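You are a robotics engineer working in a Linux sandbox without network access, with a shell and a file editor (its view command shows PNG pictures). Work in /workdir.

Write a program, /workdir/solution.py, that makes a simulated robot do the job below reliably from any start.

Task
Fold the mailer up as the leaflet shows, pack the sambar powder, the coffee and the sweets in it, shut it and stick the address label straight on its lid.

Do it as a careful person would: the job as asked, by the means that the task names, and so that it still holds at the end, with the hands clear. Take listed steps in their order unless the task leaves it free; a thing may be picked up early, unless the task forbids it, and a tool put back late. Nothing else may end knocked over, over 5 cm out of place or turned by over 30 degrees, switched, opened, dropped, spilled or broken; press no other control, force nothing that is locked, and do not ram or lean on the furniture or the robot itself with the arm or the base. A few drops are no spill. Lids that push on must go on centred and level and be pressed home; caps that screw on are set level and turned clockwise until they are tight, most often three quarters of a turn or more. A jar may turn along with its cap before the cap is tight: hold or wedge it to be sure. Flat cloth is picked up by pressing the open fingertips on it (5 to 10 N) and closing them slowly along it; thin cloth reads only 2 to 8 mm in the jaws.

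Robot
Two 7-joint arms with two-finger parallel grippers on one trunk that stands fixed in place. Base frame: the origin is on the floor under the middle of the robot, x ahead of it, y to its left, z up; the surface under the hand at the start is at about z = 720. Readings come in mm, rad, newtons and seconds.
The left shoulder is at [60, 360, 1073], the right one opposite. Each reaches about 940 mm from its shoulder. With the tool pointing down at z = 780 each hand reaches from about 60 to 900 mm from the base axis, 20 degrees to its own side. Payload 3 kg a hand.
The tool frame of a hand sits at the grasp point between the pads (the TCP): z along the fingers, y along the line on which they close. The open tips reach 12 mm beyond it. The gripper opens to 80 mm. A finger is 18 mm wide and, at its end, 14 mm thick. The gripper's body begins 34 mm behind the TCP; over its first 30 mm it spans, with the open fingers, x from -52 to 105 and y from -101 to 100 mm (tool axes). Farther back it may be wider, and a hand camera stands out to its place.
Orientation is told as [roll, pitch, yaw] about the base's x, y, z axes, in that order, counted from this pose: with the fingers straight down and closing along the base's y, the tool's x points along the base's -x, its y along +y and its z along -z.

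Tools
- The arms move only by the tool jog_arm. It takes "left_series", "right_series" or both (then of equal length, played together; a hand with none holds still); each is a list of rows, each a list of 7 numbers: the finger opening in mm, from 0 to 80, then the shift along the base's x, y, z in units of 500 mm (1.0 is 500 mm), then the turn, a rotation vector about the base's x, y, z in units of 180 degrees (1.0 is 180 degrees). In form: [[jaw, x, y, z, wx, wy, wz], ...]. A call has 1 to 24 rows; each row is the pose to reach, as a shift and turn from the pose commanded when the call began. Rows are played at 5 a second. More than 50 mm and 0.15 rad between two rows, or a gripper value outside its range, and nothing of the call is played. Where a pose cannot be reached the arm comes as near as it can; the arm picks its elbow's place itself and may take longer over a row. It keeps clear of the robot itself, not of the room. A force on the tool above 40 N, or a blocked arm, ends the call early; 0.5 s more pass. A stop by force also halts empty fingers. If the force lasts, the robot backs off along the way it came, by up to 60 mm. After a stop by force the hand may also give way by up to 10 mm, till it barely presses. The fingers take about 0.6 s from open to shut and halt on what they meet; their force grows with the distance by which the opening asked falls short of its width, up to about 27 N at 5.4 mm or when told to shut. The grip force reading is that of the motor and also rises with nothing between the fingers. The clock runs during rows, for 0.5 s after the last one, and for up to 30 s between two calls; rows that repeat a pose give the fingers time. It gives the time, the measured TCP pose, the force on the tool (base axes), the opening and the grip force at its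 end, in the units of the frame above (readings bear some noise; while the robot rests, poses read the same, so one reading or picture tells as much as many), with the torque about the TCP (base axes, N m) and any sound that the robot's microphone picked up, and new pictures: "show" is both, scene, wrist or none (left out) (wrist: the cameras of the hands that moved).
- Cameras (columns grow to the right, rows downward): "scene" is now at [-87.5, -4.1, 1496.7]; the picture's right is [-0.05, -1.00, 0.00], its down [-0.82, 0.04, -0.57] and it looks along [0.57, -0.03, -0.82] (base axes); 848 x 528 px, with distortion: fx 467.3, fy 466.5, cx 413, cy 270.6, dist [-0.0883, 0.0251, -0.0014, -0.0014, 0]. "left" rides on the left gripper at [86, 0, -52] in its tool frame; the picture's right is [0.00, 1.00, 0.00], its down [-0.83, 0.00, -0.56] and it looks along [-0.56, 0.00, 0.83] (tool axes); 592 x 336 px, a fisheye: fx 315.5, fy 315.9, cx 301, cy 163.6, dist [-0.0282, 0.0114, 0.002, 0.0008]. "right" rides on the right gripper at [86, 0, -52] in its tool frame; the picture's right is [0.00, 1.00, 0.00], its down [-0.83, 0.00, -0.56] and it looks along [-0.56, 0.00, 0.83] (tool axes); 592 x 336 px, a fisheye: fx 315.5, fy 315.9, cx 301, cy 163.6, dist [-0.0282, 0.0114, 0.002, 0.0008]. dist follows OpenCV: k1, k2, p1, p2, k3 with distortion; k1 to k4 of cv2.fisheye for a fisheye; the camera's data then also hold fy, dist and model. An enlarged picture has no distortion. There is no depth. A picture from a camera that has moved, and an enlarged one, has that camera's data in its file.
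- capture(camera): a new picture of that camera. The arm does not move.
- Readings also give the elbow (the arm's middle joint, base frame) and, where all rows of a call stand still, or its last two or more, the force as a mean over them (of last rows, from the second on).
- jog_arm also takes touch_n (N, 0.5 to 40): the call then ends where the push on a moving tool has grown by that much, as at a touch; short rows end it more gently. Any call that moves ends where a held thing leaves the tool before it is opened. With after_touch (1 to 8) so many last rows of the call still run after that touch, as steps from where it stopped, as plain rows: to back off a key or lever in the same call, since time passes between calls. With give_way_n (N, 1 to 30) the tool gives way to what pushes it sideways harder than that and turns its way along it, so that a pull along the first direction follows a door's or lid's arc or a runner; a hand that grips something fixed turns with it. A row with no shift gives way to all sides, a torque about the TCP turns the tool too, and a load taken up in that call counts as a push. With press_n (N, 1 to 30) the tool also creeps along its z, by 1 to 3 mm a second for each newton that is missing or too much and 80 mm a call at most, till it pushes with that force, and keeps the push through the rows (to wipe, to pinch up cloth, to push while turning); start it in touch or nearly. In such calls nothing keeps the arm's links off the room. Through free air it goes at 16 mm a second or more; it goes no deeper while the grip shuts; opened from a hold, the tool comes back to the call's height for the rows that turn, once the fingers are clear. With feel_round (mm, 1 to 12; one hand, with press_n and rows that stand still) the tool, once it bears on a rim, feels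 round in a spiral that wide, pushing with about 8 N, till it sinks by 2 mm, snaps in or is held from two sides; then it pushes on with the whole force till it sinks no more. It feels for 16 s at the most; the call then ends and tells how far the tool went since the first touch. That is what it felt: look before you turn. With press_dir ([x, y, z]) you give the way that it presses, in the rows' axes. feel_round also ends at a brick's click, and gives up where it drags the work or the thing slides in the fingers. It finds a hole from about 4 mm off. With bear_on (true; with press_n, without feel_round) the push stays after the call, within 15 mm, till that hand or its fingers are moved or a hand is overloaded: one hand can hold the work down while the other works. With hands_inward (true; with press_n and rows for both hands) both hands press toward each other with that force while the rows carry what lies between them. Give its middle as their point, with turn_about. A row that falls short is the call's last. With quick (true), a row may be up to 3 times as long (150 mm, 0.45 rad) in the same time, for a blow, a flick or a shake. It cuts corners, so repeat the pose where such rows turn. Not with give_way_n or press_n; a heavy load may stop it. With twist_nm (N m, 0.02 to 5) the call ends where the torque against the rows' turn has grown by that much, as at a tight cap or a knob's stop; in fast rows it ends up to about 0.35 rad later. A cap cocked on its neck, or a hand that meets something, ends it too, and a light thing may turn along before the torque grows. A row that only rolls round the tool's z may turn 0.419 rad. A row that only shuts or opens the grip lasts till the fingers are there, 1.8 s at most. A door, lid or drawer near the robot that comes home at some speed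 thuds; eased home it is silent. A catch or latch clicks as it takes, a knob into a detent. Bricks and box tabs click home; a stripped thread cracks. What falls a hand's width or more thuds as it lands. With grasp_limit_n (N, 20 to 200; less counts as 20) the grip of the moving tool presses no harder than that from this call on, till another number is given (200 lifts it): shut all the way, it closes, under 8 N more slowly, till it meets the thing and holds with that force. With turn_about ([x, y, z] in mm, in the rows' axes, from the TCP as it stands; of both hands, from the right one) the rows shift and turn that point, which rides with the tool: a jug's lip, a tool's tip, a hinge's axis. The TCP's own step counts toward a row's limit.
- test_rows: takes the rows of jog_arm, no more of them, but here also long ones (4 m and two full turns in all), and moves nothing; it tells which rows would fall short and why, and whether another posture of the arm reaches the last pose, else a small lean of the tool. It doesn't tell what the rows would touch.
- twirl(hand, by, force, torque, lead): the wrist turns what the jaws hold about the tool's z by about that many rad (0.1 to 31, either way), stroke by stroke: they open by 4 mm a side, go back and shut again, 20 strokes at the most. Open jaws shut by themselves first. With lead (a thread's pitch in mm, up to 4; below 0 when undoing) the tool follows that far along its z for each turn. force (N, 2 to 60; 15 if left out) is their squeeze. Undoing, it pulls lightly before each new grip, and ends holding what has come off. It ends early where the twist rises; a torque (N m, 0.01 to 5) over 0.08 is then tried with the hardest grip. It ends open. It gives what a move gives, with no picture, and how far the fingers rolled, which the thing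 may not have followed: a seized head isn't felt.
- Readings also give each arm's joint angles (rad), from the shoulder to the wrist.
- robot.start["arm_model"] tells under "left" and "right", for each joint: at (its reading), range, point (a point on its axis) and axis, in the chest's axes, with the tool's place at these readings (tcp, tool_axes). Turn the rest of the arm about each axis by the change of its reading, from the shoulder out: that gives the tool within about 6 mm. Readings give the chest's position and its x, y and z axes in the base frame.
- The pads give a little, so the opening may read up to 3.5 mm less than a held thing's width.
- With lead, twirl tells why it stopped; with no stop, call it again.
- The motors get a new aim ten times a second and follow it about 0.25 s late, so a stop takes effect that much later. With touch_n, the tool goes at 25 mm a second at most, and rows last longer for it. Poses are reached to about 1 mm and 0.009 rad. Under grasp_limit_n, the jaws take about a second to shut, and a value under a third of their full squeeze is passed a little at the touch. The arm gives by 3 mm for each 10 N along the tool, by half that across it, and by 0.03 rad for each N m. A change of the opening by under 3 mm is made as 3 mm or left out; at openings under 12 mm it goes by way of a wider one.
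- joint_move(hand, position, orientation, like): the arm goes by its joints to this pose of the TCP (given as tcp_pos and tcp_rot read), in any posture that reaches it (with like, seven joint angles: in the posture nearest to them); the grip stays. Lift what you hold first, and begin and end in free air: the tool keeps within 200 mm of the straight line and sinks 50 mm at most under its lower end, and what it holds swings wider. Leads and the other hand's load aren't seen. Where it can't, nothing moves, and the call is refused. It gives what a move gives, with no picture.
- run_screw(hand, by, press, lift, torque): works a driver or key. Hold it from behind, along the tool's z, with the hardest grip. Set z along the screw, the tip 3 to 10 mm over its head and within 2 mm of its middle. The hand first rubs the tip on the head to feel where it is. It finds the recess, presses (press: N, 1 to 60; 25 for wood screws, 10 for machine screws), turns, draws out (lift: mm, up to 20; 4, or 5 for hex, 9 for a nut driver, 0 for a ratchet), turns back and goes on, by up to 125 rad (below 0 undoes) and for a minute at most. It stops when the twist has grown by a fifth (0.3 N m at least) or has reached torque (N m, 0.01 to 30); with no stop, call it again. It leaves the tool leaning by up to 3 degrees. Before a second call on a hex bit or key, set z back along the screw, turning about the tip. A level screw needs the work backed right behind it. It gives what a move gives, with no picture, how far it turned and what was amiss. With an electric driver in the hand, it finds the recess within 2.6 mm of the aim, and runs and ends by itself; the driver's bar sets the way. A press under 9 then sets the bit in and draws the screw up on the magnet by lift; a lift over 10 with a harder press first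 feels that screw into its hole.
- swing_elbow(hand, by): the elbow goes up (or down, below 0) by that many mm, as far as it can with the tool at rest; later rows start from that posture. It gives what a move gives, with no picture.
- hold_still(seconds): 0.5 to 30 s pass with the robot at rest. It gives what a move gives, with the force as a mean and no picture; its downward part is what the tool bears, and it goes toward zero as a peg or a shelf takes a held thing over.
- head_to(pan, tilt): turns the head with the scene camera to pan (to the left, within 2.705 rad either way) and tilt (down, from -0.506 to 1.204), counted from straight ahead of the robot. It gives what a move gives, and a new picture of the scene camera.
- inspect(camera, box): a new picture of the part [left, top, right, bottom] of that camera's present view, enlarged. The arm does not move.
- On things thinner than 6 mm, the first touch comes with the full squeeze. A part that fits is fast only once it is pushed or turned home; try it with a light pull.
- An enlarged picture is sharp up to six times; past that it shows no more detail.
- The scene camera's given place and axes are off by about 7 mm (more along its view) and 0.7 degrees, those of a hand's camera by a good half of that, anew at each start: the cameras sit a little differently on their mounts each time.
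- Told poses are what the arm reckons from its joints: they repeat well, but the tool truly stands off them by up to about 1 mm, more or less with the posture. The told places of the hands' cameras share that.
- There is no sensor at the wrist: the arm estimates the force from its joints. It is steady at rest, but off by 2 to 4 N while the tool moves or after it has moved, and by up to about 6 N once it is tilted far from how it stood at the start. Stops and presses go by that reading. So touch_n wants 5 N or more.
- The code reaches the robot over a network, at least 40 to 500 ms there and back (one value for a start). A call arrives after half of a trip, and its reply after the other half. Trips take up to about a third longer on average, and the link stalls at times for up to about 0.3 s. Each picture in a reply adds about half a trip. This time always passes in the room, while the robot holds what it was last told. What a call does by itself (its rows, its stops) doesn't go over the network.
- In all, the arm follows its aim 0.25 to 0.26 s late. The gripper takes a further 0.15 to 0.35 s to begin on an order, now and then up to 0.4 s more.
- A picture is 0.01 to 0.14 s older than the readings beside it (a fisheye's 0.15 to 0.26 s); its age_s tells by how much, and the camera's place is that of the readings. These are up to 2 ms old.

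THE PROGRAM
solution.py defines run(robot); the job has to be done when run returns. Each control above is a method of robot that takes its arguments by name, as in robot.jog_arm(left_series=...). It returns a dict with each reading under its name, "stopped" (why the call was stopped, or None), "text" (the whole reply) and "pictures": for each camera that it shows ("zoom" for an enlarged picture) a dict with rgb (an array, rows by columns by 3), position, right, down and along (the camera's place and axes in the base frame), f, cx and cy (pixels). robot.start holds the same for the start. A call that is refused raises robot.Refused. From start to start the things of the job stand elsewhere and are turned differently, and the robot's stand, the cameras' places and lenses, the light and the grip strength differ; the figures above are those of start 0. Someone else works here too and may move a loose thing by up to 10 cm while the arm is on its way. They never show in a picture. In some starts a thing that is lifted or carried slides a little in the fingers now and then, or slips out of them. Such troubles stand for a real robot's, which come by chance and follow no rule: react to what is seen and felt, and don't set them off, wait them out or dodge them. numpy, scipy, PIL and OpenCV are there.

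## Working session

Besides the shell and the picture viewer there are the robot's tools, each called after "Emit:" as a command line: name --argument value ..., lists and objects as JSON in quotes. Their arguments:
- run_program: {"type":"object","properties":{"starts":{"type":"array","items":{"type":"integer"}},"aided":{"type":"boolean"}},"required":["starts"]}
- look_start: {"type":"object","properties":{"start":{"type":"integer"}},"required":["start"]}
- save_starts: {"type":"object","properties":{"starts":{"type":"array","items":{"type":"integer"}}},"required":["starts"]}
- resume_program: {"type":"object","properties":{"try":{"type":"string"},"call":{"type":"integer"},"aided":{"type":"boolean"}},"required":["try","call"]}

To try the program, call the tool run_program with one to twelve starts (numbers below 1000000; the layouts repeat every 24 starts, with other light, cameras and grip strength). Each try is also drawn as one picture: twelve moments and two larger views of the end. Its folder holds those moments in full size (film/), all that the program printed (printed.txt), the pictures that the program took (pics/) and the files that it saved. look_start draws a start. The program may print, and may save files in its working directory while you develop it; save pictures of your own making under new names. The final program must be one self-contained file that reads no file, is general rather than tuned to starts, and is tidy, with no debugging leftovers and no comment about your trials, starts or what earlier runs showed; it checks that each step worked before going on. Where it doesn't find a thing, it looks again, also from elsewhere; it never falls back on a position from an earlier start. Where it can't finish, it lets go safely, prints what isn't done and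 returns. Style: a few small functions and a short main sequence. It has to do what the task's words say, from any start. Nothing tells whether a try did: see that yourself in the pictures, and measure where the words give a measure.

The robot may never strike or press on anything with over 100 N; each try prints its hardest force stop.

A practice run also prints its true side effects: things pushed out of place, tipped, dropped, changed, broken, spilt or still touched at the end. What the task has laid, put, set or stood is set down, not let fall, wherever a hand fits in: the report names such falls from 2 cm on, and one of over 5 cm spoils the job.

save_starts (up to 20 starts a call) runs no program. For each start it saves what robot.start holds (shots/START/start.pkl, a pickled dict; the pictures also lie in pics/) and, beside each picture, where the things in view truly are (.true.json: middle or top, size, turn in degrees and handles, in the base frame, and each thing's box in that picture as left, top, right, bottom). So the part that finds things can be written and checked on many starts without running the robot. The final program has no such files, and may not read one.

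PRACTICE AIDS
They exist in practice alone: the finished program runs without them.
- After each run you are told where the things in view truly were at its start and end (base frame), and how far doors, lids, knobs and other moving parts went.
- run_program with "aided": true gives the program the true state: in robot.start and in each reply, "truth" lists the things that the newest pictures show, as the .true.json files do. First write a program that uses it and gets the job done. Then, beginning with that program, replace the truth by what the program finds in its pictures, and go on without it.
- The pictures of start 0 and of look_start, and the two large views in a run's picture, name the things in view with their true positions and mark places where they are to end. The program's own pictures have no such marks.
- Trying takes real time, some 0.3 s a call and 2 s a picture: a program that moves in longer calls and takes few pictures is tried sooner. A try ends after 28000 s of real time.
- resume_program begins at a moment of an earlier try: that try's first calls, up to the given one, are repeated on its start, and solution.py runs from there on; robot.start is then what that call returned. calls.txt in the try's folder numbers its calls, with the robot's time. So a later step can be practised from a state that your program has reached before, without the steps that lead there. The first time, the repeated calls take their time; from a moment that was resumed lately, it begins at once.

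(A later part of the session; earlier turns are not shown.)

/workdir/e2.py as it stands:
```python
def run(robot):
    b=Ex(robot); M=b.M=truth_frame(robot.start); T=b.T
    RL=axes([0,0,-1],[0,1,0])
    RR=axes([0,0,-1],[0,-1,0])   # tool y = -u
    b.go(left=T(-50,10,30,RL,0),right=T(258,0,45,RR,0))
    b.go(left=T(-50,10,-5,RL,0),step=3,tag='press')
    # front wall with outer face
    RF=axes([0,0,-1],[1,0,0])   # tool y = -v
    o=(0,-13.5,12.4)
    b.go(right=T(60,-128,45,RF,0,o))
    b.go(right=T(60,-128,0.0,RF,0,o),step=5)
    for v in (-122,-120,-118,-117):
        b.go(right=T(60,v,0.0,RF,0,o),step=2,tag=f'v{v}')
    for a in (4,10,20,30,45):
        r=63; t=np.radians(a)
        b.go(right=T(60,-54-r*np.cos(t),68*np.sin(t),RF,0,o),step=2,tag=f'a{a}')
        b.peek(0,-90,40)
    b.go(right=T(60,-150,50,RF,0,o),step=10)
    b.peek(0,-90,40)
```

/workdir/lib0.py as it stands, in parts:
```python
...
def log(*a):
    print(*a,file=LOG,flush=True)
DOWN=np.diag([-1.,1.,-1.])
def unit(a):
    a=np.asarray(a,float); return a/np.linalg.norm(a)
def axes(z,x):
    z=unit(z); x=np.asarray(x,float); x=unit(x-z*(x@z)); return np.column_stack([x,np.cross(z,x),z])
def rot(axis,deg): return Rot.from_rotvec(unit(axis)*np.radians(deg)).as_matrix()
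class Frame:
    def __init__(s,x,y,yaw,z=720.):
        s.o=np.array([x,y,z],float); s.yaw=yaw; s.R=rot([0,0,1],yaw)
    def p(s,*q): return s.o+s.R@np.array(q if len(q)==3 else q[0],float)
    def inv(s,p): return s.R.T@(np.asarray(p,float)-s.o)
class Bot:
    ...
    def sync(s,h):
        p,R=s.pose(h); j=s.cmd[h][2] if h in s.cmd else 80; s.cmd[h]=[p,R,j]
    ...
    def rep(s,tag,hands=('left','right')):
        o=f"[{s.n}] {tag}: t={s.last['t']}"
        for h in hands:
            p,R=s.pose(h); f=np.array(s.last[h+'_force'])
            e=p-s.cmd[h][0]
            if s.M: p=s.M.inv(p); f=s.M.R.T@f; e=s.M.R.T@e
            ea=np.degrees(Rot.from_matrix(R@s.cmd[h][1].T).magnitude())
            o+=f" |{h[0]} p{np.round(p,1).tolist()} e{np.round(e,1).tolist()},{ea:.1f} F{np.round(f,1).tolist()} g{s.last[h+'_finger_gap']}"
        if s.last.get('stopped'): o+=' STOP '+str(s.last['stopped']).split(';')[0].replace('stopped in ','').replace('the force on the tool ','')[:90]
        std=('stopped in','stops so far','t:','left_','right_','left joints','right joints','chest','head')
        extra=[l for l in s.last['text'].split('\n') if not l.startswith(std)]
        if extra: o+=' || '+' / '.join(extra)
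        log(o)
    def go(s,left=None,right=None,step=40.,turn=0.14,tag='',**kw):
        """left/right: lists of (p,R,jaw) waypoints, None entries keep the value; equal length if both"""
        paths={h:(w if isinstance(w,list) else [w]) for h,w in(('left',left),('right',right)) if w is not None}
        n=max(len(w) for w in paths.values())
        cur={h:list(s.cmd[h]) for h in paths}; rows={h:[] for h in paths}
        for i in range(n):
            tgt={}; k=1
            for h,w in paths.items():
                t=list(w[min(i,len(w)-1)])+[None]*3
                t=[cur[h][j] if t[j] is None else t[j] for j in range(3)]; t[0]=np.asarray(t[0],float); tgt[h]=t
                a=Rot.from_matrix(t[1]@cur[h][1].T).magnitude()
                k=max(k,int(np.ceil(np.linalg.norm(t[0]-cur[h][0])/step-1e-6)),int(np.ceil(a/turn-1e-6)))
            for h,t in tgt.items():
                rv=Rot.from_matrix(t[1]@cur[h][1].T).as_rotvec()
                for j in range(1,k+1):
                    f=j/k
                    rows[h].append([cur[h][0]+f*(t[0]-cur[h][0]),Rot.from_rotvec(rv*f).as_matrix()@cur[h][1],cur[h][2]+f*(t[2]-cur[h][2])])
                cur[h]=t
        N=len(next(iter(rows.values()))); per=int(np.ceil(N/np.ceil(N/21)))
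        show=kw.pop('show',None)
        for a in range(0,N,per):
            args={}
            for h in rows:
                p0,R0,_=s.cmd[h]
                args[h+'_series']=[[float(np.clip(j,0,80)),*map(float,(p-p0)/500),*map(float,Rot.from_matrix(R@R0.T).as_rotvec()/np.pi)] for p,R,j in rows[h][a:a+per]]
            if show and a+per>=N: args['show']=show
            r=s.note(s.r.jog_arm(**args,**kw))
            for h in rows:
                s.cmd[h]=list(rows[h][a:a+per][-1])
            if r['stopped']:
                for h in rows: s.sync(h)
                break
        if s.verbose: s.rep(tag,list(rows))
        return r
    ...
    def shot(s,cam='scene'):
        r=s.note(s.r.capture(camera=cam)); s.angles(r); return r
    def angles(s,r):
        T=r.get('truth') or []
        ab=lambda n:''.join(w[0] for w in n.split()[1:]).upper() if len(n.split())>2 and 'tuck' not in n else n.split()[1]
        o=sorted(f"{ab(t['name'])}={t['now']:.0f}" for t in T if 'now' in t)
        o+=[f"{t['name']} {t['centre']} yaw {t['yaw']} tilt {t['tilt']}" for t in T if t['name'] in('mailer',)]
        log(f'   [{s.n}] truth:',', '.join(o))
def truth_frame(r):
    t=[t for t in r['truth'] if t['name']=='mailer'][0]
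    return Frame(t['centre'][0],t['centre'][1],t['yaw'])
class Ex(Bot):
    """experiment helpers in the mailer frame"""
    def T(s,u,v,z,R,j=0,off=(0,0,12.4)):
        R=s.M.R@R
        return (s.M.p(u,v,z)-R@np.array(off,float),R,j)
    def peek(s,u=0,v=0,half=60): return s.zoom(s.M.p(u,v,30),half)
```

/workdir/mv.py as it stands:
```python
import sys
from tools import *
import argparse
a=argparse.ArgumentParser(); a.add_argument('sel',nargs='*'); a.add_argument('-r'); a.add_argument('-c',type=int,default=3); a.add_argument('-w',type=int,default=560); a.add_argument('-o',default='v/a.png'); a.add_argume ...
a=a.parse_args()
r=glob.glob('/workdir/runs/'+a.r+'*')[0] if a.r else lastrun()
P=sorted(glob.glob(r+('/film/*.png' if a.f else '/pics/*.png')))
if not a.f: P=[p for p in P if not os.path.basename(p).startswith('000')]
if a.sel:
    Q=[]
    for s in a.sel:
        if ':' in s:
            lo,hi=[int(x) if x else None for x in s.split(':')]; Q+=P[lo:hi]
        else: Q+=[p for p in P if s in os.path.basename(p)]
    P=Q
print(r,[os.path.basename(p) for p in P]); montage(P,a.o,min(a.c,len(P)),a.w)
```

Emit:
run_program --starts '[5]' --aided true

```text
start 5: the program ran to its end; ended at 31 s after 21 calls; force stops 1, the hardest at 40 N; side effects: parcel is still touched; picture: runs/007_start5/film.png
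truly, at the start (base frame, mm): mailer middle [489.0, -22.0, 721.0], turned -83.0 degrees; sambar powder middle [494.0, 397.0, 738.0], turned -135.0 degrees; mailer inside top [493.0, -22.0, 723.0], turned -83.0 degrees; coffee middle [558.0, 342.0, 738.0], turned -131.0 degrees; sweets middle [623.0, 287.0, 738.0], turned -127.0 degrees; address label middle [505.0, -467.0, 795.0], turned -46.0 degrees; mailer left inner wall middle [464.0, 179.0, 721.0], turned to 0.0 degrees (shut 90.0, open 0.0); mailer left wall top middle [468.0, 142.0, 721.0], turned to 0.0 degrees (shut 90.0, open 0.0); parcel goods board middle [558.0, 342.0, 724.0], turned -131.0 degrees; mailer left outer wall middle [473.0, 105.0, 721.0], turned to -0.0 degrees (shut 90.0, open 0.0); mailer left front ear middle [389.0, 80.0, 721.0], turned to -0.0 degrees (shut 90.0, open 0.0); mailer left back ear middle [561.0, 102.0, 721.0], turned to 0.0 degrees (shut 90.0, open 0.0); mailer right lid wing middle [677.0, -107.0, 721.0], turned to 0.0 degrees (shut 90.0, open 0.0); mailer right back ear middle [590.0, -124.0, 721.0], turned to 0.0 degrees (shut 90.0, open 0.0); mailer right inner wall middle [515.0, -224.0, 721.0], turned to 0.0 degrees (shut 90.0, open 0.0); mailer right wall top middle [510.0, -187.0, 721.0], turned to 0.0 degrees (shut 90.0, open 0.0)
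truly, at the end (base frame, mm): mailer middle [495.0, -21.0, 721.0], turned -82.0 degrees; sambar powder middle [494.0, 397.0, 738.0], turned -135.0 degrees; mailer inside top [499.0, -21.0, 723.0], turned -82.0 degrees; coffee middle [558.0, 342.0, 738.0], turned -131.0 degrees; sweets middle [623.0, 287.0, 738.0], turned -127.0 degrees; address label middle [505.0, -467.0, 795.0], turned -46.0 degrees; mailer left outer wall middle [477.0, 106.0, 722.0], turned to 0.0 degrees (shut 90.0, open 0.0); mailer back wall middle [582.0, -9.0, 721.0], turned to -0.0 degrees (shut 90.0, open 0.0); mailer left back ear middle [565.0, 104.0, 722.0], turned to 0.0 degrees (shut 90.0, open 0.0); mailer front wall middle [407.0, -33.0, 722.0], turned to 0.1 degrees (shut 90.0, open 0.0); mailer left front ear middle [393.0, 80.0, 722.0], turned to 0.0 degrees (shut 90.0, open 0.0); mailer left wall top middle [472.0, 143.0, 722.0], turned to -0.0 degrees (shut 90.0, open 0.0); mailer right front ear middle [424.0, -146.0, 722.0], turned to 0.0 degrees (shut 90.0, open 0.0); mailer left inner wall middle [466.0, 180.0, 722.0], turned to -0.0 degrees (shut 90.0, open 0.0); mailer right outer wall middle [512.0, -148.0, 722.0], turned to 0.0 degrees (shut 90.0, open 0.0); mailer lid middle [668.0, 3.0, 722.0], turned to 0.0 degrees (shut 90.0, open 0.0)
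truly, parts that move: mailer left inner wall turns from 90 (shut) to 0 (open) degrees: 0 at the start, 0 to 0 on the way, -0 at the end; mailer left wall top turns from 90 (shut) to 0 (open) degrees: 0 at the start, 0 to 0 on the way, -0 at the end; mailer left outer wall turns from 90 (shut) to 0 (open) degrees: -0 at the start, -0 to -0 on the way, 0 at the end; mailer left front ear turns from 90 (shut) to 0 (open) degrees: -0 at the start, -0 to -0 on the way, 0 at the end; mailer left back ear turns from 90 (shut) to 0 (open) degrees: 0 at the start, 0 to 0 on the way, 0 at the end; mailer right lid wing turns from 90 (shut) to 0 (open) degrees: 0 at the start, 0 to 0 on the way, 0 at the end; mailer right back ear turns from 90 (shut) to 0 (open) degrees: 0 at the start, 0 to 0 on the way, 0 at the end; mailer right inner wall turns from 90 (shut) to 0 (open) degrees: 0 at the start, 0 to 0 on the way, -0 at the end
```

```bash
cd /workdir; ./lg; python3 mv.py -w 400 -c 3
```

```text
[2] : t=5.7 |l p[-50.1, 10.3, 42.8] e[-0.1, 0.3, 0.4],0.3 F[-0.5, 1.9, -0.8] g0.0 |r p[257.3, -0.4, 57.1] e[-0.7, -0.4, -0.3],0.3 F[-0.1, 0.8, 1.3] g0.0
[3] press: t=8.8 |l p[-50.1, 10.2, 15.7] e[-0.1, 0.2, 8.3],0.4 F[-4.7, -2.3, 17.7] g0.0
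[4] : t=11.8 |r p[59.2, -141.8, 57.4] e[-0.8, -0.3, 0.0],0.3 F[0.9, 0.6, -0.1] g0.0
[5] : t=14.6 |r p[59.4, -141.4, 12.5] e[0.0, 0.0, 0.0],0.0 F[1.6, -0.1, 0.7] g0.0 STOP row 9 (right hand): passed its limit at 40 N (the readings are from after the stop)
[6] v-122: t=15.9 |r p[60.2, -135.9, 12.8] e[0.2, -0.4, 0.4],0.3 F[2.4, -1.4, 0.5] g0.0
[7] v-120: t=16.8 |r p[60.7, -133.9, 12.8] e[0.7, -0.4, 0.4],0.3 F[2.7, -1.3, 0.1] g0.0
[8] v-118: t=17.6 |r p[60.4, -131.7, 12.8] e[0.4, -0.2, 0.4],0.4 F[2.1, -1.0, 0.1] g0.0
[9] v-117: t=18.5 |r p[60.4, -130.5, 12.8] e[0.4, -0.0, 0.4],0.3 F[1.7, -0.7, 0.0] g0.0
[10] a4: t=19.7 |r p[59.9, -130.2, 17.3] e[-0.1, 0.2, 0.2],0.3 F[1.5, -0.3, -1.4] g0.0
   [11] truth: BW=-0, FW=0, LBE=0, LFE=0, LIW=-0, LOW=0, LWT=0, RFE=0, ROW=0, RWT=-0, mailer [494.0, -21.0, 721.0] yaw -82.0 tilt 0
[12] a10: t=21.4 |r p[60.6, -130.0, 24.3] e[0.6, -0.4, 0.1],0.3 F[0.4, -0.0, -1.7] g0.0
   [13] truth: BW=-0, FW=0, LBE=0, LFE=0, LIW=-0, LOW=0, LWT=0, RFE=0, ROW=0, RWT=-0, mailer [494.0, -21.0, 721.0] yaw -82.0 tilt 0
[14] a20: t=23.6 |r p[60.5, -126.9, 35.4] e[0.5, -0.2, -0.3],0.4 F[0.9, 0.3, -0.3] g0.0
   [15] truth: BW=-0, FW=0, LBE=0, LFE=0, LIW=-0, LOW=0, LWT=-0, RFE=0, ROW=0, RWT=-0, mailer [494.0, -21.0, 721.0] yaw -82.0 tilt 0
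[16] a30: t=25.7 |r p[59.9, -122.0, 46.2] e[-0.1, 0.1, -0.2],0.3 F[-0.5, -0.3, 0.3] g0.0
   [17] truth: BW=-0, FW=0, LBE=0, LFE=0, LIW=-0, LOW=0, LWT=-0, RFE=0, ROW=0, RWT=-0, mailer [494.0, -21.0, 721.0] yaw -82.0 tilt 0
[18] a45: t=28.4 |r p[60.5, -112.9, 60.3] e[0.5, -0.9, -0.2],0.4 F[0.7, 0.0, -1.3] g0.0
   [19] truth: BW=-0, FW=0, LBE=0, LFE=0, LIW=-0, LOW=0, LWT=-0, RFE=0, ROW=0, RWT=-0, mailer [494.0, -21.0, 722.0] yaw -82.0 tilt 0
[20] : t=30.5 |r p[60.2, -163.1, 62.1] e[0.2, 0.4, -0.3],0.3 F[1.4, 1.7, 1.5] g0.0
   [21] truth: BW=-0, FW=0, LBE=0, LFE=0, LIW=-0, LOW=0, LWT=-0, RFE=0, ROW=0, lid=0, mailer [495.0, -21.0, 721.0] yaw -82.0 tilt 0
/workdir/runs/007_start5 ['014_zoom.png', '016_zoom.png', '019_zoom.png', '021_zoom.png', '023_zoom.png', '026_zoom.png']
```

```bash
cd /workdir; sed -i 's/if s.verbose: s.rep(tag,list(rows))/if s.verbose and (tag or r["stopped"]): s.rep(tag)/' lib0.py
python3 - <<'EOF'
s=open('/workdir/e2.py').read()
s=s.replace("b.go(right=T(60,-128,0.0,RF,0,o),step=5)","b.go(right=T(60,-128,4,RF,0,o),step=15)\n    b.go(right=T(60,-128,0.0,RF,0,o),step=1)")
open('/workdir/e2.py','w').write(s)
EOF
cat lib0.py e2.py > solution.py
```

```text
(no output)
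```

Emit:
run_program --starts '[5]' --aided true

```text
start 5: the program ran to its end; ended at 31 s after 22 calls; force stops 0; side effects: parcel is still touched; picture: runs/008_start5/film.png
truly, at the start (base frame, mm): mailer middle [489.0, -22.0, 721.0], turned -83.0 degrees; sambar powder middle [494.0, 397.0, 738.0], turned -135.0 degrees; mailer inside top [493.0, -22.0, 723.0], turned -83.0 degrees; coffee middle [558.0, 342.0, 738.0], turned -131.0 degrees; sweets middle [623.0, 287.0, 738.0], turned -127.0 degrees; address label middle [505.0, -467.0, 795.0], turned -46.0 degrees; mailer left inner wall middle [464.0, 179.0, 721.0], turned to 0.0 degrees (shut 90.0, open 0.0); mailer left wall top middle [468.0, 142.0, 721.0], turned to 0.0 degrees (shut 90.0, open 0.0); parcel goods board middle [558.0, 342.0, 724.0], turned -131.0 degrees; mailer left outer wall middle [473.0, 105.0, 721.0], turned to -0.0 degrees (shut 90.0, open 0.0); mailer left front ear middle [389.0, 80.0, 721.0], turned to -0.0 degrees (shut 90.0, open 0.0); mailer left back ear middle [561.0, 102.0, 721.0], turned to 0.0 degrees (shut 90.0, open 0.0); mailer right lid wing middle [677.0, -107.0, 721.0], turned to 0.0 degrees (shut 90.0, open 0.0); mailer right back ear middle [590.0, -124.0, 721.0], turned to 0.0 degrees (shut 90.0, open 0.0); mailer right inner wall middle [515.0, -224.0, 721.0], turned to 0.0 degrees (shut 90.0, open 0.0); mailer right wall top middle [510.0, -187.0, 721.0], turned to 0.0 degrees (shut 90.0, open 0.0)
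truly, at the end (base frame, mm): mailer middle [493.0, -23.0, 721.0], turned -82.0 degrees; sambar powder middle [494.0, 397.0, 738.0], turned -135.0 degrees; mailer inside top [497.0, -22.0, 723.0], turned -82.0 degrees; coffee middle [558.0, 342.0, 738.0], turned -131.0 degrees; sweets middle [623.0, 287.0, 738.0], turned -127.0 degrees; address label middle [505.0, -467.0, 795.0], turned -46.0 degrees; mailer left outer wall middle [474.0, 104.0, 722.0], turned to 0.0 degrees (shut 90.0, open 0.0); mailer back wall middle [580.0, -10.0, 721.0], turned to 0.0 degrees (shut 90.0, open 0.0); mailer left back ear middle [562.0, 102.0, 722.0], turned to 0.0 degrees (shut 90.0, open 0.0); mailer front wall middle [405.0, -36.0, 722.0], turned to 0.3 degrees (shut 90.0, open 0.0); mailer left front ear middle [390.0, 77.0, 722.0], turned to 0.0 degrees (shut 90.0, open 0.0); mailer left wall top middle [469.0, 141.0, 722.0], turned to -0.0 degrees (shut 90.0, open 0.0); mailer right front ear middle [423.0, -148.0, 722.0], turned to 0.0 degrees (shut 90.0, open 0.0); mailer left inner wall middle [463.0, 178.0, 722.0], turned to -0.0 degrees (shut 90.0, open 0.0); mailer lid middle [666.0, 2.0, 721.0], turned to -0.0 degrees (shut 90.0, open 0.0); mailer left lid wing middle [650.0, 109.0, 722.0], turned to 0.0 degrees (shut 90.0, open 0.0)
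truly, parts that move: mailer left inner wall turns from 90 (shut) to 0 (open) degrees: 0 at the start, 0 to 0 on the way, -0 at the end; mailer left wall top turns from 90 (shut) to 0 (open) degrees: 0 at the start, 0 to 0 on the way, -0 at the end; mailer left outer wall turns from 90 (shut) to 0 (open) degrees: -0 at the start, -0 to -0 on the way, 0 at the end; mailer left front ear turns from 90 (shut) to 0 (open) degrees: -0 at the start, -0 to -0 on the way, 0 at the end; mailer left back ear turns from 90 (shut) to 0 (open) degrees: 0 at the start, 0 to 0 on the way, 0 at the end; mailer right lid wing turns from 90 (shut) to 0 (open) degrees: 0 at the start, 0 to 0 on the way, 0 at the end; mailer right back ear turns from 90 (shut) to 0 (open) degrees: 0 at the start, 0 to 0 on the way, 0 at the end; mailer right inner wall turns from 90 (shut) to 0 (open) degrees: 0 at the start, 0 to 0 on the way, -0 at the end
```

```bash
cd /workdir; ./lg; python3 mv.py -w 400 -c 3
```

```text
[3] press: t=8.9 |l p[-49.7, 10.1, 15.7] e[0.3, 0.1, 8.3],0.1 F[-5.2, -3.9, 18.2] g0.0 |r p[257.8, -0.2, 57.8] e[-0.2, -0.2, 0.4],0.3 F[-0.2, 0.7, 1.5] g0.0
[7] v-122: t=15.9 |l p[-49.7, 10.1, 15.7] e[0.3, 0.1, 8.3],0.2 F[-4.6, -1.4, 17.5] g0.0 |r p[60.1, -136.1, 12.8] e[0.1, -0.6, 0.4],0.2 F[1.7, -2.3, -0.6] g0.0
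[8] v-120: t=16.8 |l p[-49.6, 10.2, 15.7] e[0.4, 0.2, 8.3],0.3 F[-4.4, -1.3, 17.3] g0.0 |r p[60.2, -134.4, 13.0] e[0.2, -0.9, 0.6],0.1 F[1.0, -4.1, -0.7] g0.0
[9] v-118: t=17.6 |l p[-49.6, 10.9, 15.9] e[0.4, 0.9, 8.5],0.4 F[-3.9, -0.0, 16.8] g0.0 |r p[60.5, -133.3, 12.7] e[0.5, -1.8, 0.3],0.1 F[3.3, -8.0, 2.4] g0.0
[10] v-117: t=18.5 |l p[-49.6, 11.4, 15.9] e[0.4, 1.4, 8.5],0.5 F[-3.6, 1.0, 16.3] g0.0 |r p[61.3, -131.8, 12.8] e[1.3, -1.3, 0.4],0.2 F[3.4, -7.4, 0.0] g0.0
[11] a4: t=19.8 |l p[-49.6, 11.4, 15.9] e[0.4, 1.4, 8.5],0.5 F[-3.9, 1.1, 16.5] g0.0 |r p[61.3, -131.7, 16.0] e[1.3, -1.3, -1.1],0.3 F[4.7, -6.5, -2.0] g0.0
   [12] truth: BW=0, FW=3, LBE=0, LFE=0, LIW=-0, LOW=0, LWT=-0, RFE=0, ROW=0, RWT=-0, mailer [492.0, -23.0, 721.0] yaw -82.0 tilt 0
[13] a10: t=21.5 |l p[-49.7, 11.3, 15.8] e[0.3, 1.3, 8.4],0.5 F[-3.8, 1.0, 16.4] g0.0 |r p[61.3, -130.9, 22.8] e[1.3, -1.4, -1.4],0.3 F[3.7, -6.0, -3.5] g0.0
   [14] truth: BW=0, FW=8, LBE=0, LFE=0, LIW=-0, LOW=0, LWT=-0, RFE=0, ROW=0, RWT=-0, mailer [492.0, -23.0, 721.0] yaw -82.0 tilt 0
[15] a20: t=23.6 |l p[-49.3, 11.7, 15.8] e[0.7, 1.7, 8.4],0.6 F[-2.6, 1.5, 16.5] g0.0 |r p[60.1, -126.7, 35.4] e[0.1, 0.0, -0.3],0.2 F[0.9, -0.6, -0.3] g0.0
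   [16] truth: BW=-0, FW=0, LBE=0, LFE=0, LIW=-0, LOW=0, LWT=-0, RFE=0, ROW=0, lid=0, mailer [493.0, -23.0, 721.0] yaw -82.0 tilt 0
[17] a30: t=25.7 |l p[-49.3, 11.7, 15.8] e[0.7, 1.7, 8.4],0.5 F[-2.7, 1.9, 15.7] g0.0 |r p[60.3, -122.3, 46.3] e[0.3, -0.2, -0.1],0.2 F[-0.4, -0.8, -0.1] g0.0
   [18] truth: BW=0, FW=0, LBE=0, LFE=0, LIW=-0, LOW=0, LWT=-0, RFE=0, ROW=0, RWT=-0, mailer [493.0, -23.0, 721.0] yaw -82.0 tilt 0
[19] a45: t=28.4 |l p[-49.3, 11.7, 15.8] e[0.7, 1.7, 8.4],0.5 F[-2.8, 2.0, 15.9] g0.0 |r p[59.8, -112.2, 60.0] e[-0.2, -0.2, -0.5],0.3 F[0.3, -1.1, -1.1] g0.0
   [20] truth: BW=0, FW=0, LBE=0, LFE=0, LIW=-0, LOW=0, LWT=-0, RFE=0, ROW=0, RWT=0, mailer [493.0, -23.0, 721.0] yaw -82.0 tilt 0
   [22] truth: BW=0, FW=0, LBE=0, LFE=0, LIW=-0, LLW=0, LOW=0, LWT=-0, RFE=0, lid=-0, mailer [493.0, -23.0, 721.0] yaw -82.0 tilt 0
/workdir/runs/008_start5 ['015_zoom.png', '017_zoom.png', '020_zoom.png', '022_zoom.png', '024_zoom.png', '027_zoom.png']
```

```bash
cd /workdir; cat > e2.py <<'EOF'
def run(robot):
    b=Ex(robot); M=b.M=truth_frame(robot.start); T=b.T
    RL=axes([0,0,-1],[0,1,0])
    RF=axes([0,0,-1],[0,-1,0])
    o=(-9,0,12.4)
    b.go(left=T(30,30,30,RL,0),right=T(258,-128,60,RF,0))
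    b.go(left=T(30,30,5,RL,0),step=15)
    b.go(left=T(30,30,-9,RL,0),step=1.5,tag='press')
    b.go(right=T(30,-128,45,RF,0,o))
    b.go(right=T(30,-128,4,RF,0,o),step=15)
    b.go(right=T(30,-128,0.0,RF,0,o),step=1)
    for v in (-120,-117,-114):
        b.go(right=T(30,v,0.0,RF,0,o),step=2,tag=f'v{v}')
    for a in (5,10,15,20,30,40,50):
        r=60; t=np.radians(a)
        b.go(right=T(30,-54-r*np.cos(t),(r+2)*np.sin(t),RF,0,o),step=2,tag=f'a{a}')
        b.peek(0,-90,40)
    b.go(right=T(30,-150,50,RF,0,o),step=10,tag='off')
    b.peek(0,-90,40)
EOF
cat lib0.py e2.py > solution.py
```

```text
(no output)
```

Emit:
run_program --starts '[5]' --aided true

```text
start 5: the program ran to its end; ended at 30 s after 26 calls; force stops 0; side effects: parcel is still touched; picture: runs/009_start5/film.png
truly, at the start (base frame, mm): mailer middle [489.0, -22.0, 721.0], turned -83.0 degrees; sambar powder middle [494.0, 397.0, 738.0], turned -135.0 degrees; mailer inside top [493.0, -22.0, 723.0], turned -83.0 degrees; coffee middle [558.0, 342.0, 738.0], turned -131.0 degrees; sweets middle [623.0, 287.0, 738.0], turned -127.0 degrees; address label middle [505.0, -467.0, 795.0], turned -46.0 degrees; mailer left inner wall middle [464.0, 179.0, 721.0], turned to 0.0 degrees (shut 90.0, open 0.0); mailer left wall top middle [468.0, 142.0, 721.0], turned to 0.0 degrees (shut 90.0, open 0.0); parcel goods board middle [558.0, 342.0, 724.0], turned -131.0 degrees; mailer left outer wall middle [473.0, 105.0, 721.0], turned to -0.0 degrees (shut 90.0, open 0.0); mailer left front ear middle [389.0, 80.0, 721.0], turned to -0.0 degrees (shut 90.0, open 0.0); mailer left back ear middle [561.0, 102.0, 721.0], turned to 0.0 degrees (shut 90.0, open 0.0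); mailer right lid wing middle [677.0, -107.0, 721.0], turned to 0.0 degrees (shut 90.0, open 0.0); mailer right back ear middle [590.0, -124.0, 721.0], turned to 0.0 degrees (shut 90.0, open 0.0); mailer right inner wall middle [515.0, -224.0, 721.0], turned to 0.0 degrees (shut 90.0, open 0.0); mailer right wall top middle [510.0, -187.0, 721.0], turned to 0.0 degrees (shut 90.0, open 0.0)
truly, at the end (base frame, mm): mailer middle [490.0, -24.0, 721.0], turned -83.0 degrees; sambar powder middle [494.0, 397.0, 738.0], turned -135.0 degrees; mailer inside top [494.0, -23.0, 723.0], turned -83.0 degrees; coffee middle [558.0, 342.0, 738.0], turned -131.0 degrees; sweets middle [623.0, 287.0, 738.0], turned -127.0 degrees; address label middle [505.0, -467.0, 795.0], turned -46.0 degrees; mailer back wall middle [578.0, -12.0, 721.0], turned to 0.0 degrees (shut 90.0, open 0.0); mailer right outer wall middle [507.0, -151.0, 722.0], turned to 0.0 degrees (shut 90.0, open 0.0); mailer right back ear middle [591.0, -126.0, 722.0], turned to 0.0 degrees (shut 90.0, open 0.0); mailer right front ear middle [418.0, -148.0, 722.0], turned to 0.0 degrees (shut 90.0, open 0.0); mailer front wall middle [403.0, -35.0, 722.0], turned to 0.0 degrees (shut 90.0, open 0.0); mailer right wall top middle [511.0, -188.0, 722.0], turned to -0.0 degrees (shut 90.0, open 0.0); mailer lid middle [664.0, -1.0, 721.0], turned to -0.0 degrees (shut 90.0, open 0.0); mailer left back ear middle [562.0, 100.0, 722.0], turned to 0.0 degrees (shut 90.0, open 0.0); mailer left outer wall middle [474.0, 103.0, 722.0], turned to 0.0 degrees (shut 90.0, open 0.0); mailer right lid wing middle [678.0, -108.0, 722.0], turned to 0.0 degrees (shut 90.0, open 0.0)
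truly, parts that move: mailer left inner wall turns from 90 (shut) to 0 (open) degrees: 0 at the start, 0 to 0 on the way, 0 at the end; mailer left wall top turns from 90 (shut) to 0 (open) degrees: 0 at the start, 0 to 0 on the way, 0 at the end; mailer left outer wall turns from 90 (shut) to 0 (open) degrees: -0 at the start, -0 to -0 on the way, 0 at the end; mailer left front ear turns from 90 (shut) to 0 (open) degrees: -0 at the start, -0 to -0 on the way, -0 at the end; mailer left back ear turns from 90 (shut) to 0 (open) degrees: 0 at the start, 0 to 0 on the way, 0 at the end; mailer right lid wing turns from 90 (shut) to 0 (open) degrees: 0 at the start, 0 to 0 on the way, 0 at the end; mailer right back ear turns from 90 (shut) to 0 (open) degrees: 0 at the start, 0 to 0 on the way, 0 at the end; mailer right inner wall turns from 90 (shut) to 0 (open) degrees: 0 at the start, 0 to 0 on the way, -0 at the end
```

```bash
cd /workdir; ./lg | cut -c1-230; python3 mv.py -w 400 -c 4
```

```text
[4] press: t=9.6 |l p[30.4, 30.1, 15.4] e[0.4, 0.1, 12.0],0.4 F[-9.3, -3.8, 25.5] g0.0 |r p[257.1, -128.6, 72.7] e[-0.9, -0.6, 0.3],0.3 F[-0.6, 1.4, 0.4] g0.0
[8] v-120: t=15.8 |l p[31.0, 30.6, 15.4] e[1.0, 0.6, 12.0],0.4 F[-7.0, -4.0, 24.4] g0.0 |r p[66.2, -132.6, 14.7] e[36.2, -3.6, 2.3],0.3 F[1.3, -1.8, -1.0] g0.0 || right hand out of reach, approached as far as the arm can: row 4 (r
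[9] v-117: t=16.8 |l p[31.0, 30.6, 15.4] e[1.0, 0.6, 12.0],0.4 F[-6.9, -4.0, 24.5] g0.0 |r p[66.3, -132.6, 14.7] e[36.3, -6.6, 2.3],0.3 F[1.3, -1.7, -1.1] g0.0 || right hand out of reach, approached as far as the arm can: row 2 (r
[10] v-114: t=17.9 |l p[31.2, 30.6, 15.6] e[1.2, 0.6, 12.2],0.4 F[-6.8, -3.9, 24.4] g0.0 |r p[66.3, -132.6, 14.7] e[36.3, -9.6, 2.3],0.3 F[1.3, -1.7, -0.8] g0.0 || right hand out of reach, approached as far as the arm can: row 2 (
[11] a5: t=19.2 |l p[31.2, 30.6, 15.6] e[1.2, 0.6, 12.2],0.4 F[-6.8, -3.7, 24.0] g0.0 |r p[66.1, -132.0, 20.8] e[36.1, -9.3, 3.0],0.3 F[-0.2, -1.6, -1.5] g0.0
   [12] truth: BW=0, FW=0, LBE=0, LOW=0, RBE=0, RFE=0, RLW=0, ROW=0, RWT=-0, lid=-0, mailer [490.0, -23.0, 721.0] yaw -83.0 tilt 0
[13] a10: t=20.5 |l p[31.2, 30.6, 15.6] e[1.2, 0.6, 12.2],0.4 F[-6.7, -3.9, 24.4] g0.0 |r p[66.1, -132.0, 20.6] e[36.1, -10.0, -2.6],0.3 F[-0.2, -1.8, -1.6] g0.0 || right hand out of reach, approached as far as the arm can: row 2 
   [14] truth: BW=0, FW=0, LBE=0, LOW=0, RBE=0, RFE=0, RLW=0, ROW=0, RWT=-0, lid=-0, mailer [490.0, -24.0, 721.0] yaw -83.0 tilt 0
[15] a15: t=21.8 |l p[31.2, 30.6, 15.6] e[1.2, 0.6, 12.2],0.4 F[-6.7, -3.9, 24.3] g0.0 |r p[66.1, -132.0, 20.7] e[36.1, -11.1, -7.7],0.3 F[-0.2, -1.7, -1.5] g0.0 || right hand out of reach, approached as far as the arm can: row 2 
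   [16] truth: BW=0, FW=0, LBE=0, LOW=0, RBE=0, RFE=0, RLW=0, ROW=0, RWT=-0, lid=-0, mailer [490.0, -24.0, 721.0] yaw -83.0 tilt 0
[17] a20: t=23.1 |l p[31.2, 30.6, 15.6] e[1.2, 0.6, 12.2],0.4 F[-6.5, -3.7, 24.3] g0.0 |r p[66.1, -132.0, 20.7] e[36.1, -12.7, -12.9],0.3 F[-0.3, -1.7, -1.6] g0.0 || right hand out of reach, approached as far as the arm can: row 2
   [18] truth: BW=0, FW=0, LBE=0, LOW=0, RBE=0, RFE=0, RLW=0, ROW=0, RWT=-0, lid=-0, mailer [490.0, -24.0, 721.0] yaw -83.0 tilt 0
[19] a30: t=24.5 |l p[31.2, 30.6, 15.6] e[1.2, 0.6, 12.2],0.4 F[-6.6, -3.7, 24.3] g0.0 |r p[66.1, -132.0, 20.7] e[36.1, -17.1, -22.7],0.3 F[-0.3, -1.6, -1.4] g0.0 || right hand out of reach, approached as far as the arm can: row 2
   [20] truth: BW=0, FW=0, LBE=0, LOW=0, RBE=0, RFE=0, RLW=0, ROW=0, RWT=-0, lid=-0, mailer [490.0, -24.0, 721.0] yaw -83.0 tilt 0
[21] a40: t=25.8 |l p[31.3, 30.7, 15.6] e[1.3, 0.7, 12.2],0.4 F[-6.6, -3.7, 24.3] g0.0 |r p[66.1, -132.0, 20.7] e[36.1, -23.1, -31.6],0.3 F[0.1, -1.6, -1.5] g0.0 || right hand out of reach, approached as far as the arm can: row 2 
   [22] truth: BW=0, FW=0, LBE=0, LOW=0, RBE=0, RFE=0, RLW=0, ROW=0, RWT=-0, lid=-0, mailer [490.0, -24.0, 721.0] yaw -83.0 tilt 0
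[23] a50: t=27.1 |l p[31.3, 30.7, 15.6] e[1.3, 0.7, 12.2],0.4 F[-6.5, -3.7, 24.4] g0.0 |r p[66.1, -132.0, 20.7] e[36.1, -30.5, -39.2],0.3 F[-0.1, -1.6, -1.7] g0.0 || right hand out of reach, approached as far as the arm can: row 2
   [24] truth: BW=0, FW=0, LBE=0, LOW=0, RBE=0, RFE=0, RLW=0, ROW=0, RWT=-0, lid=-0, mailer [490.0, -24.0, 721.0] yaw -83.0 tilt 0
[25] off: t=29.2 |l p[31.3, 30.7, 15.6] e[1.3, 0.7, 12.2],0.4 F[-6.3, -3.3, 23.7] g0.0 |r p[66.3, -189.5, 22.8] e[36.3, -30.5, -39.6],0.3 F[0.2, 0.5, -1.3] g0.0
   [26] truth: BW=0, FW=0, LBE=0, LOW=0, RBE=0, RFE=0, RLW=0, ROW=0, RWT=-0, lid=-0, mailer [490.0, -24.0, 721.0] yaw -83.0 tilt 0
/workdir/runs/009_start5 ['015_zoom.png', '017_zoom.png', '019_zoom.png', '022_zoom.png', '024_zoom.png', '026_zoom.png', '029_zoom.png', '031_zoom.png']
```

```bash
cd /workdir; ./lg | sed -n 2,3p | cut -c190-900
```

```text
pproached as far as the arm can: row 4 (row 4: the arm would meet the other arm; short by 4.0 mm and 0.0 rad)
pproached as far as the arm can: row 2 (row 2: the arm would meet the other arm; short by 3.0 mm and 0.0 rad)
```

View /workdir/runs/009_start5/film/08_24s.png

```text
The path /workdir/runs/009_start5/film/08_24s.png does not exist. Please provide a valid path.
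```

```bash
cd /workdir; ls runs/009_start5/film; python3 -c "import mujoco" ; pip list 2>/dev/null | head -40
```

```text
00_0s.png
01_6s.png
02_6s.png
03_12s.png
04_12s.png
05_17s.png
06_17s.png
07_22s.png
08_22s.png
09_27s.png
10_27s.png
11_30s.png
```

```bash
cd /workdir; python3 - <<'EOF'
s=open('lib0.py').read()
s=s.replace("            if r['stopped']:\n                for h in rows: s.sync(h)\n                break","            if r['stopped'] or 'out of reach' in r['text']:\n                for h in rows: s.sync(h)\n                break")
s=s.replace('(tag or r["stopped"])','(tag or r["stopped"] or "out of reach" in r["text"])')
s=s.replace("""            o+=f" |{h[0]} p{np.round(p,1).tolist()} e{np.round(e,1).tolist()},{ea:.1f} F{np.round(f,1).tolist()} g{s.last[h+'_finger_gap']}\"""",
"""            fm=lambda a,n=0:' '.join(f'{x:.{n}f}' for x in a)
            o+=f" |{h[0]} p({fm(p)}) e({fm(e,1)}) F({fm(f,1)}) g{s.last[h+'_finger_gap']:.1f}\"""")
s=s.replace("' / '.join(extra)","' / '.join(extra).replace('hand out of reach, approached as far as the arm can','SHORT')[:200]")
s=s.replace("""        o=sorted(f"{ab(t['name'])}={t['now']:.0f}" for t in T if 'now' in t)""","""        o=sorted(f"{ab(t['name'])}={t['now']:.0f}" for t in T if 'now' in t and (abs(t['now'])>0.6 or ab(t['name']) in getattr(s,'watch',())))""")
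s+='''
def lean(d,a,roll=0):
    """tool whose top leans by a degrees toward the horizontal direction d, camera on the other side"""
    d=unit([d[0],d[1],0]); t=np.radians(a); up=np.array([0,0,1.])
    return axes(-np.sin(t)*d-np.cos(t)*up,-np.cos(t)*d+np.sin(t)*up)@rot([1,0,0],roll)
def tips(j):
    return np.array([[x,s*(j/2+y),12.4] for x in(-9,9) for s in(-1,1) for y in(0,13.5)])
def low(R,j):
    """tool-frame offset straight below the tip centre, at the height of the lowest tip corner"""
    c=np.array([0,0,12.4]); z=((tips(j)-c)@R.T)[:,2].min()
    return c+R.T@np.array([0,0,z])
'''
open('lib0.py','w').write(s)
EOF
cat > e2.py <<'EOF'
def run(robot):
    b=Ex(robot); M=b.M=truth_frame(robot.start); T=b.T; b.watch=['FW']
    RL=lean([-0.5,1],35); oL=low(RL,0)
    R0=lean([0,-1],0); J=60; A=(9,30,12.4)
    Rz=lambda a:rot([0,0,1],a)
    b.go(left=T(20,150,40,RL,0,oL),right=T(30,-135,60,Rz(4)@R0,J,A))
    b.go(left=T(20,150,5,RL,0,oL),right=T(30,-128,4,Rz(4)@R0,J,A),step=15)
    b.go(left=T(20,150,-5,RL,0,oL),right=T(30,-128,0,Rz(4)@R0,J,A),step=1.2,tag='press')
    b.go(right=T(30,-118,0,Rz(4)@R0,J,A),step=2,tag='push')
    b.go(right=T(30,-118,12,Rz(4)@lean([0,-1],0,-8),J,A),step=2,tag='roll'); log(b.cmd['right'][1][:,1])
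    b.peek(0,-90,40)
    b.go(right=T(30,-117,22,Rz(4)@lean([0,-1],35,-8),J,A),step=2,turn=0.07,tag='pitch')
    b.peek(0,-90,40)
    b.go(right=T(30,-124,22,Rz(-10)@lean([0,-1],35,-8),J,A),step=2,turn=0.05,tag='yaw')
    b.peek(0,-90,40)
    b.shot('right')
EOF
python3 -c "
exec(open('lib0.py').read())
print(lean([0,-1],0,-8), lean([0,-1],0,8))"
cat lib0.py e2.py > solution.py
```

```text
[[ 0.          0.99026807  0.1391731 ]
 [ 1.          0.          0.        ]
 [ 0.          0.1391731  -0.99026807]] [[ 0.          0.99026807 -0.1391731 ]
 [ 1.          0.          0.        ]
 [ 0.         -0.1391731  -0.99026807]]
```

Emit:
run_program --starts '[5]' --aided true

```text
start 5: the program ran to its end; ended at 15 s after 12 calls; force stops 0; side effects: none; picture: runs/010_start5/film.png
truly, at the start (base frame, mm): mailer middle [489.0, -22.0, 721.0], turned -83.0 degrees; sambar powder middle [494.0, 397.0, 738.0], turned -135.0 degrees; mailer inside top [493.0, -22.0, 723.0], turned -83.0 degrees; coffee middle [558.0, 342.0, 738.0], turned -131.0 degrees; sweets middle [623.0, 287.0, 738.0], turned -127.0 degrees; address label middle [505.0, -467.0, 795.0], turned -46.0 degrees; mailer left inner wall middle [464.0, 179.0, 721.0], turned to 0.0 degrees (shut 90.0, open 0.0); mailer left wall top middle [468.0, 142.0, 721.0], turned to 0.0 degrees (shut 90.0, open 0.0); parcel goods board middle [558.0, 342.0, 724.0], turned -131.0 degrees; mailer left outer wall middle [473.0, 105.0, 721.0], turned to -0.0 degrees (shut 90.0, open 0.0); mailer left front ear middle [389.0, 80.0, 721.0], turned to -0.0 degrees (shut 90.0, open 0.0); mailer left back ear middle [561.0, 102.0, 721.0], turned to 0.0 degrees (shut 90.0, open 0.0); mailer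 right lid wing middle [677.0, -107.0, 721.0], turned to 0.0 degrees (shut 90.0, open 0.0); mailer right back ear middle [590.0, -124.0, 721.0], turned to 0.0 degrees (shut 90.0, open 0.0); mailer right inner wall middle [515.0, -224.0, 721.0], turned to 0.0 degrees (shut 90.0, open 0.0); mailer right wall top middle [510.0, -187.0, 721.0], turned to 0.0 degrees (shut 90.0, open 0.0)
truly, at the end (base frame, mm): mailer middle [489.0, -22.0, 721.0], turned -83.0 degrees; sambar powder middle [494.0, 397.0, 738.0], turned -135.0 degrees; mailer inside top [493.0, -22.0, 723.0], turned -83.0 degrees; coffee middle [558.0, 342.0, 738.0], turned -131.0 degrees; sweets middle [623.0, 287.0, 738.0], turned -127.0 degrees; address label middle [505.0, -467.0, 795.0], turned -46.0 degrees; mailer back wall middle [577.0, -11.0, 721.0], turned to -0.0 degrees (shut 90.0, open 0.0); mailer lid middle [663.0, 0.0, 721.0], turned to -0.0 degrees (shut 90.0, open 0.0); mailer left lid wing middle [650.0, 106.0, 721.0], turned to 0.0 degrees (shut 90.0, open 0.0); mailer left back ear middle [561.0, 102.0, 721.0], turned to 0.0 degrees (shut 90.0, open 0.0); mailer front wall middle [402.0, -34.0, 721.0], turned to 0.0 degrees (shut 90.0, open 0.0); mailer right front ear middle [417.0, -146.0, 721.0], turned to -0.0 degrees (shut 90.0, open 0.0); mailer tuck flap middle [746.0, 10.0, 721.0], turned to -0.0 degrees (shut 90.0, open 0.0); mailer right lid wing middle [677.0, -107.0, 721.0], turned to 0.0 degrees (shut 90.0, open 0.0); mailer right back ear middle [590.0, -124.0, 721.0], turned to 0.0 degrees (shut 90.0, open 0.0); mailer right outer wall middle [505.0, -149.0, 721.0], turned to -0.0 degrees (shut 90.0, open 0.0)
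truly, parts that move: mailer left inner wall turns from 90 (shut) to 0 (open) degrees: 0 at the start, 0 to 0 on the way, 0 at the end; mailer left wall top turns from 90 (shut) to 0 (open) degrees: 0 at the start, 0 to 0 on the way, 0 at the end; mailer left outer wall turns from 90 (shut) to 0 (open) degrees: -0 at the start, -0 to -0 on the way, -0 at the end; mailer left front ear turns from 90 (shut) to 0 (open) degrees: -0 at the start, -0 to -0 on the way, -0 at the end; mailer left back ear turns from 90 (shut) to 0 (open) degrees: 0 at the start, 0 to 0 on the way, 0 at the end; mailer right lid wing turns from 90 (shut) to 0 (open) degrees: 0 at the start, 0 to 0 on the way, 0 at the end; mailer right back ear turns from 90 (shut) to 0 (open) degrees: 0 at the start, 0 to 0 on the way, 0 at the end; mailer right inner wall turns from 90 (shut) to 0 (open) degrees: 0 at the start, 0 to 0 on the way, 0 at the end
```

```bash
cd /workdir; ./lg | cut -c1-330; python3 mv.py -w 400 -c 4
```

```text
[2] : t=6.1 |l p(-39 126 90) e(0.0 0.0 0.0) F(-0.0 2.1 -0.9) g15.0 |r p(47 -79 124) e(0.0 0.0 0.0) F(0.9 1.7 2.0) g62.7 || right SHORT: row 7 (row 7: joint 7 at its end (1 is at the shoulder); short by 18.0 mm and 0.122 rad)
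[3] : t=7.5 |l p(-32 129 82) e(0.0 0.0 0.0) F(0.4 1.6 -1.9) g0.0 |r p(47 -79 123) e(0.0 0.0 0.0) F(2.4 1.7 1.7) g59.7 || right SHORT: row 1 (row 1: joint 7 at its end (1 is at the shoulder); short by 14.0 mm and 0.07 rad)
[4] press: t=9.0 |l p(-31 130 80) e(0.0 0.0 0.0) F(1.3 0.9 -1.2) g0.0 |r p(44 -80 122) e(0.0 0.0 0.0) F(1.9 -0.4 2.0) g59.7 || right SHORT: row 4 (row 4: joint 7 at its end (1 is at the shoulder); short by 3.0 mm and 0.035 rad)
[5] push: t=10.0 |l p(-31 130 80) e(0.0 0.0 0.3) F(1.4 0.9 -1.2) g0.0 |r p(42 -81 122) e(0.0 0.0 0.0) F(2.1 -0.6 0.5) g59.7 || right SHORT: row 2 (row 2: joint 7 at its end (1 is at the shoulder); short by 3.0 mm and 0.017 rad)
[6] roll: t=11.1 |l p(-31 130 80) e(0.0 0.1 0.2) F(1.3 1.0 -1.2) g0.0 |r p(41 -81 121) e(0.0 0.0 0.0) F(2.3 -0.5 0.7) g59.7 || right SHORT: row 2 (row 2: joint 7 at its end (1 is at the shoulder); short by 3.0 mm and 0.035 rad)
[ 0.75693386 -0.65348844 -0.00199992]
   [7] truth: FW=0, mailer [489.0, -22.0, 721.0] yaw -83.0 tilt 0
[8] pitch: t=12.6 |l p(-31 130 80) e(0.0 0.0 0.2) F(1.6 1.2 -1.4) g0.0 |r p(40 -81 120) e(0.0 0.0 0.0) F(2.8 -1.2 0.9) g59.7 || right SHORT: row 3 (row 3: joint 7 at its end (1 is at the shoulder); short by 4.0 mm and 0.035 rad)
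   [9] truth: FW=0, mailer [489.0, -22.0, 721.0] yaw -83.0 tilt 0
[10] yaw: t=14.0 |l p(-31 130 80) e(0.0 0.0 0.2) F(1.7 1.2 -1.5) g0.0 |r p(39 -82 119) e(0.0 0.0 0.0) F(2.3 -0.3 0.5) g59.7 || right SHORT: row 2 (row 2: joint 7 at its end (1 is at the shoulder); short by 3.0 mm and 0.035 rad)
   [11] truth: FW=0, mailer [489.0, -22.0, 721.0] yaw -83.0 tilt 0
   [12] truth: FW=0, mailer [489.0, -22.0, 721.0] yaw -83.0 tilt 0
/workdir/runs/010_start5 ['008_zoom.png', '011_zoom.png', '013_zoom.png', '014_right.png']
```

View /workdir/v/a.png

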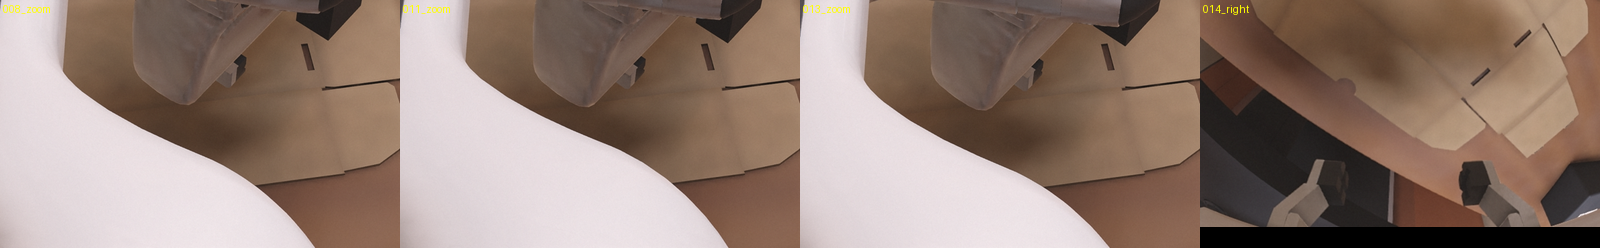

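```bash
cd /workdir; python3 - <<'EOF'
s=open('lib0.py').read()
s=s.replace("class Frame:",'''def split(h,p,R):
    """swing vector and twist (unwrapped into the wrist's range) of a tool orientation"""
    z=R[:,2]; c=np.cross([0,0,-1.],z); n=np.linalg.norm(c)
    sw=c/n*np.arctan2(n,-z[2]) if n>1e-9 else np.zeros(3)
    Q=Rot.from_rotvec(-sw).as_matrix()@R@DOWN
    sg=1 if h=='left' else -1
    w=p-207*z
    mid=np.arctan2(w[1]-360*sg,w[0]-60)-sg*np.pi/4
    return np.r_[sw,(np.arctan2(Q[1,0],Q[0,0])-mid+np.pi)%(2*np.pi)-np.pi+mid]
def join(a): return (Rot.from_rotvec(a[:3])*Rot.from_rotvec([0,0,a[3]])).as_matrix()@DOWN
class Frame:''')
s=s.replace("""                a=Rot.from_matrix(t[1]@cur[h][1].T).magnitude()
""","""                a=Rot.from_matrix(t[1]@cur[h][1].T).magnitude()
                ends[h]=None
                if a>0.8:
                    ends[h]=(split(h,*cur[h][:2]),split(h,*t[:2])); d=ends[h][1]-ends[h][0]
                    a=np.hypot(np.linalg.norm(d[:3]),d[3])*1.0+0.35*min(np.linalg.norm(d[:3]),abs(d[3]))
""").replace("tgt={}; k=1","tgt={}; k=1; ends={}")
s=s.replace("Rot.from_rotvec(rv*f).as_matrix()@cur[h][1],","Rot.from_rotvec(rv*f).as_matrix()@cur[h][1] if ends[h] is None else join(ends[h][0]*(1-f)+ends[h][1]*f),")
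s=s.replace("""s.rep(tag)
        return r""","""s.rep(tag)
        if strict and ('out of reach' in r['text'] or 'passed its limit' in str(r['stopped'])):
            s.shot(); raise SystemExit
        return r""").replace("tag='',**kw)","tag='',strict=True,**kw)")
s+='''
def run(robot):
    try: main(robot)
    except SystemExit: print('aborted')
'''
open('lib0.py','w').write(s)
EOF
sed -i 's/^def run(robot)/def main(robot)/' e2.py; cat lib0.py e2.py > solution.py
```

```text
(no output)
```

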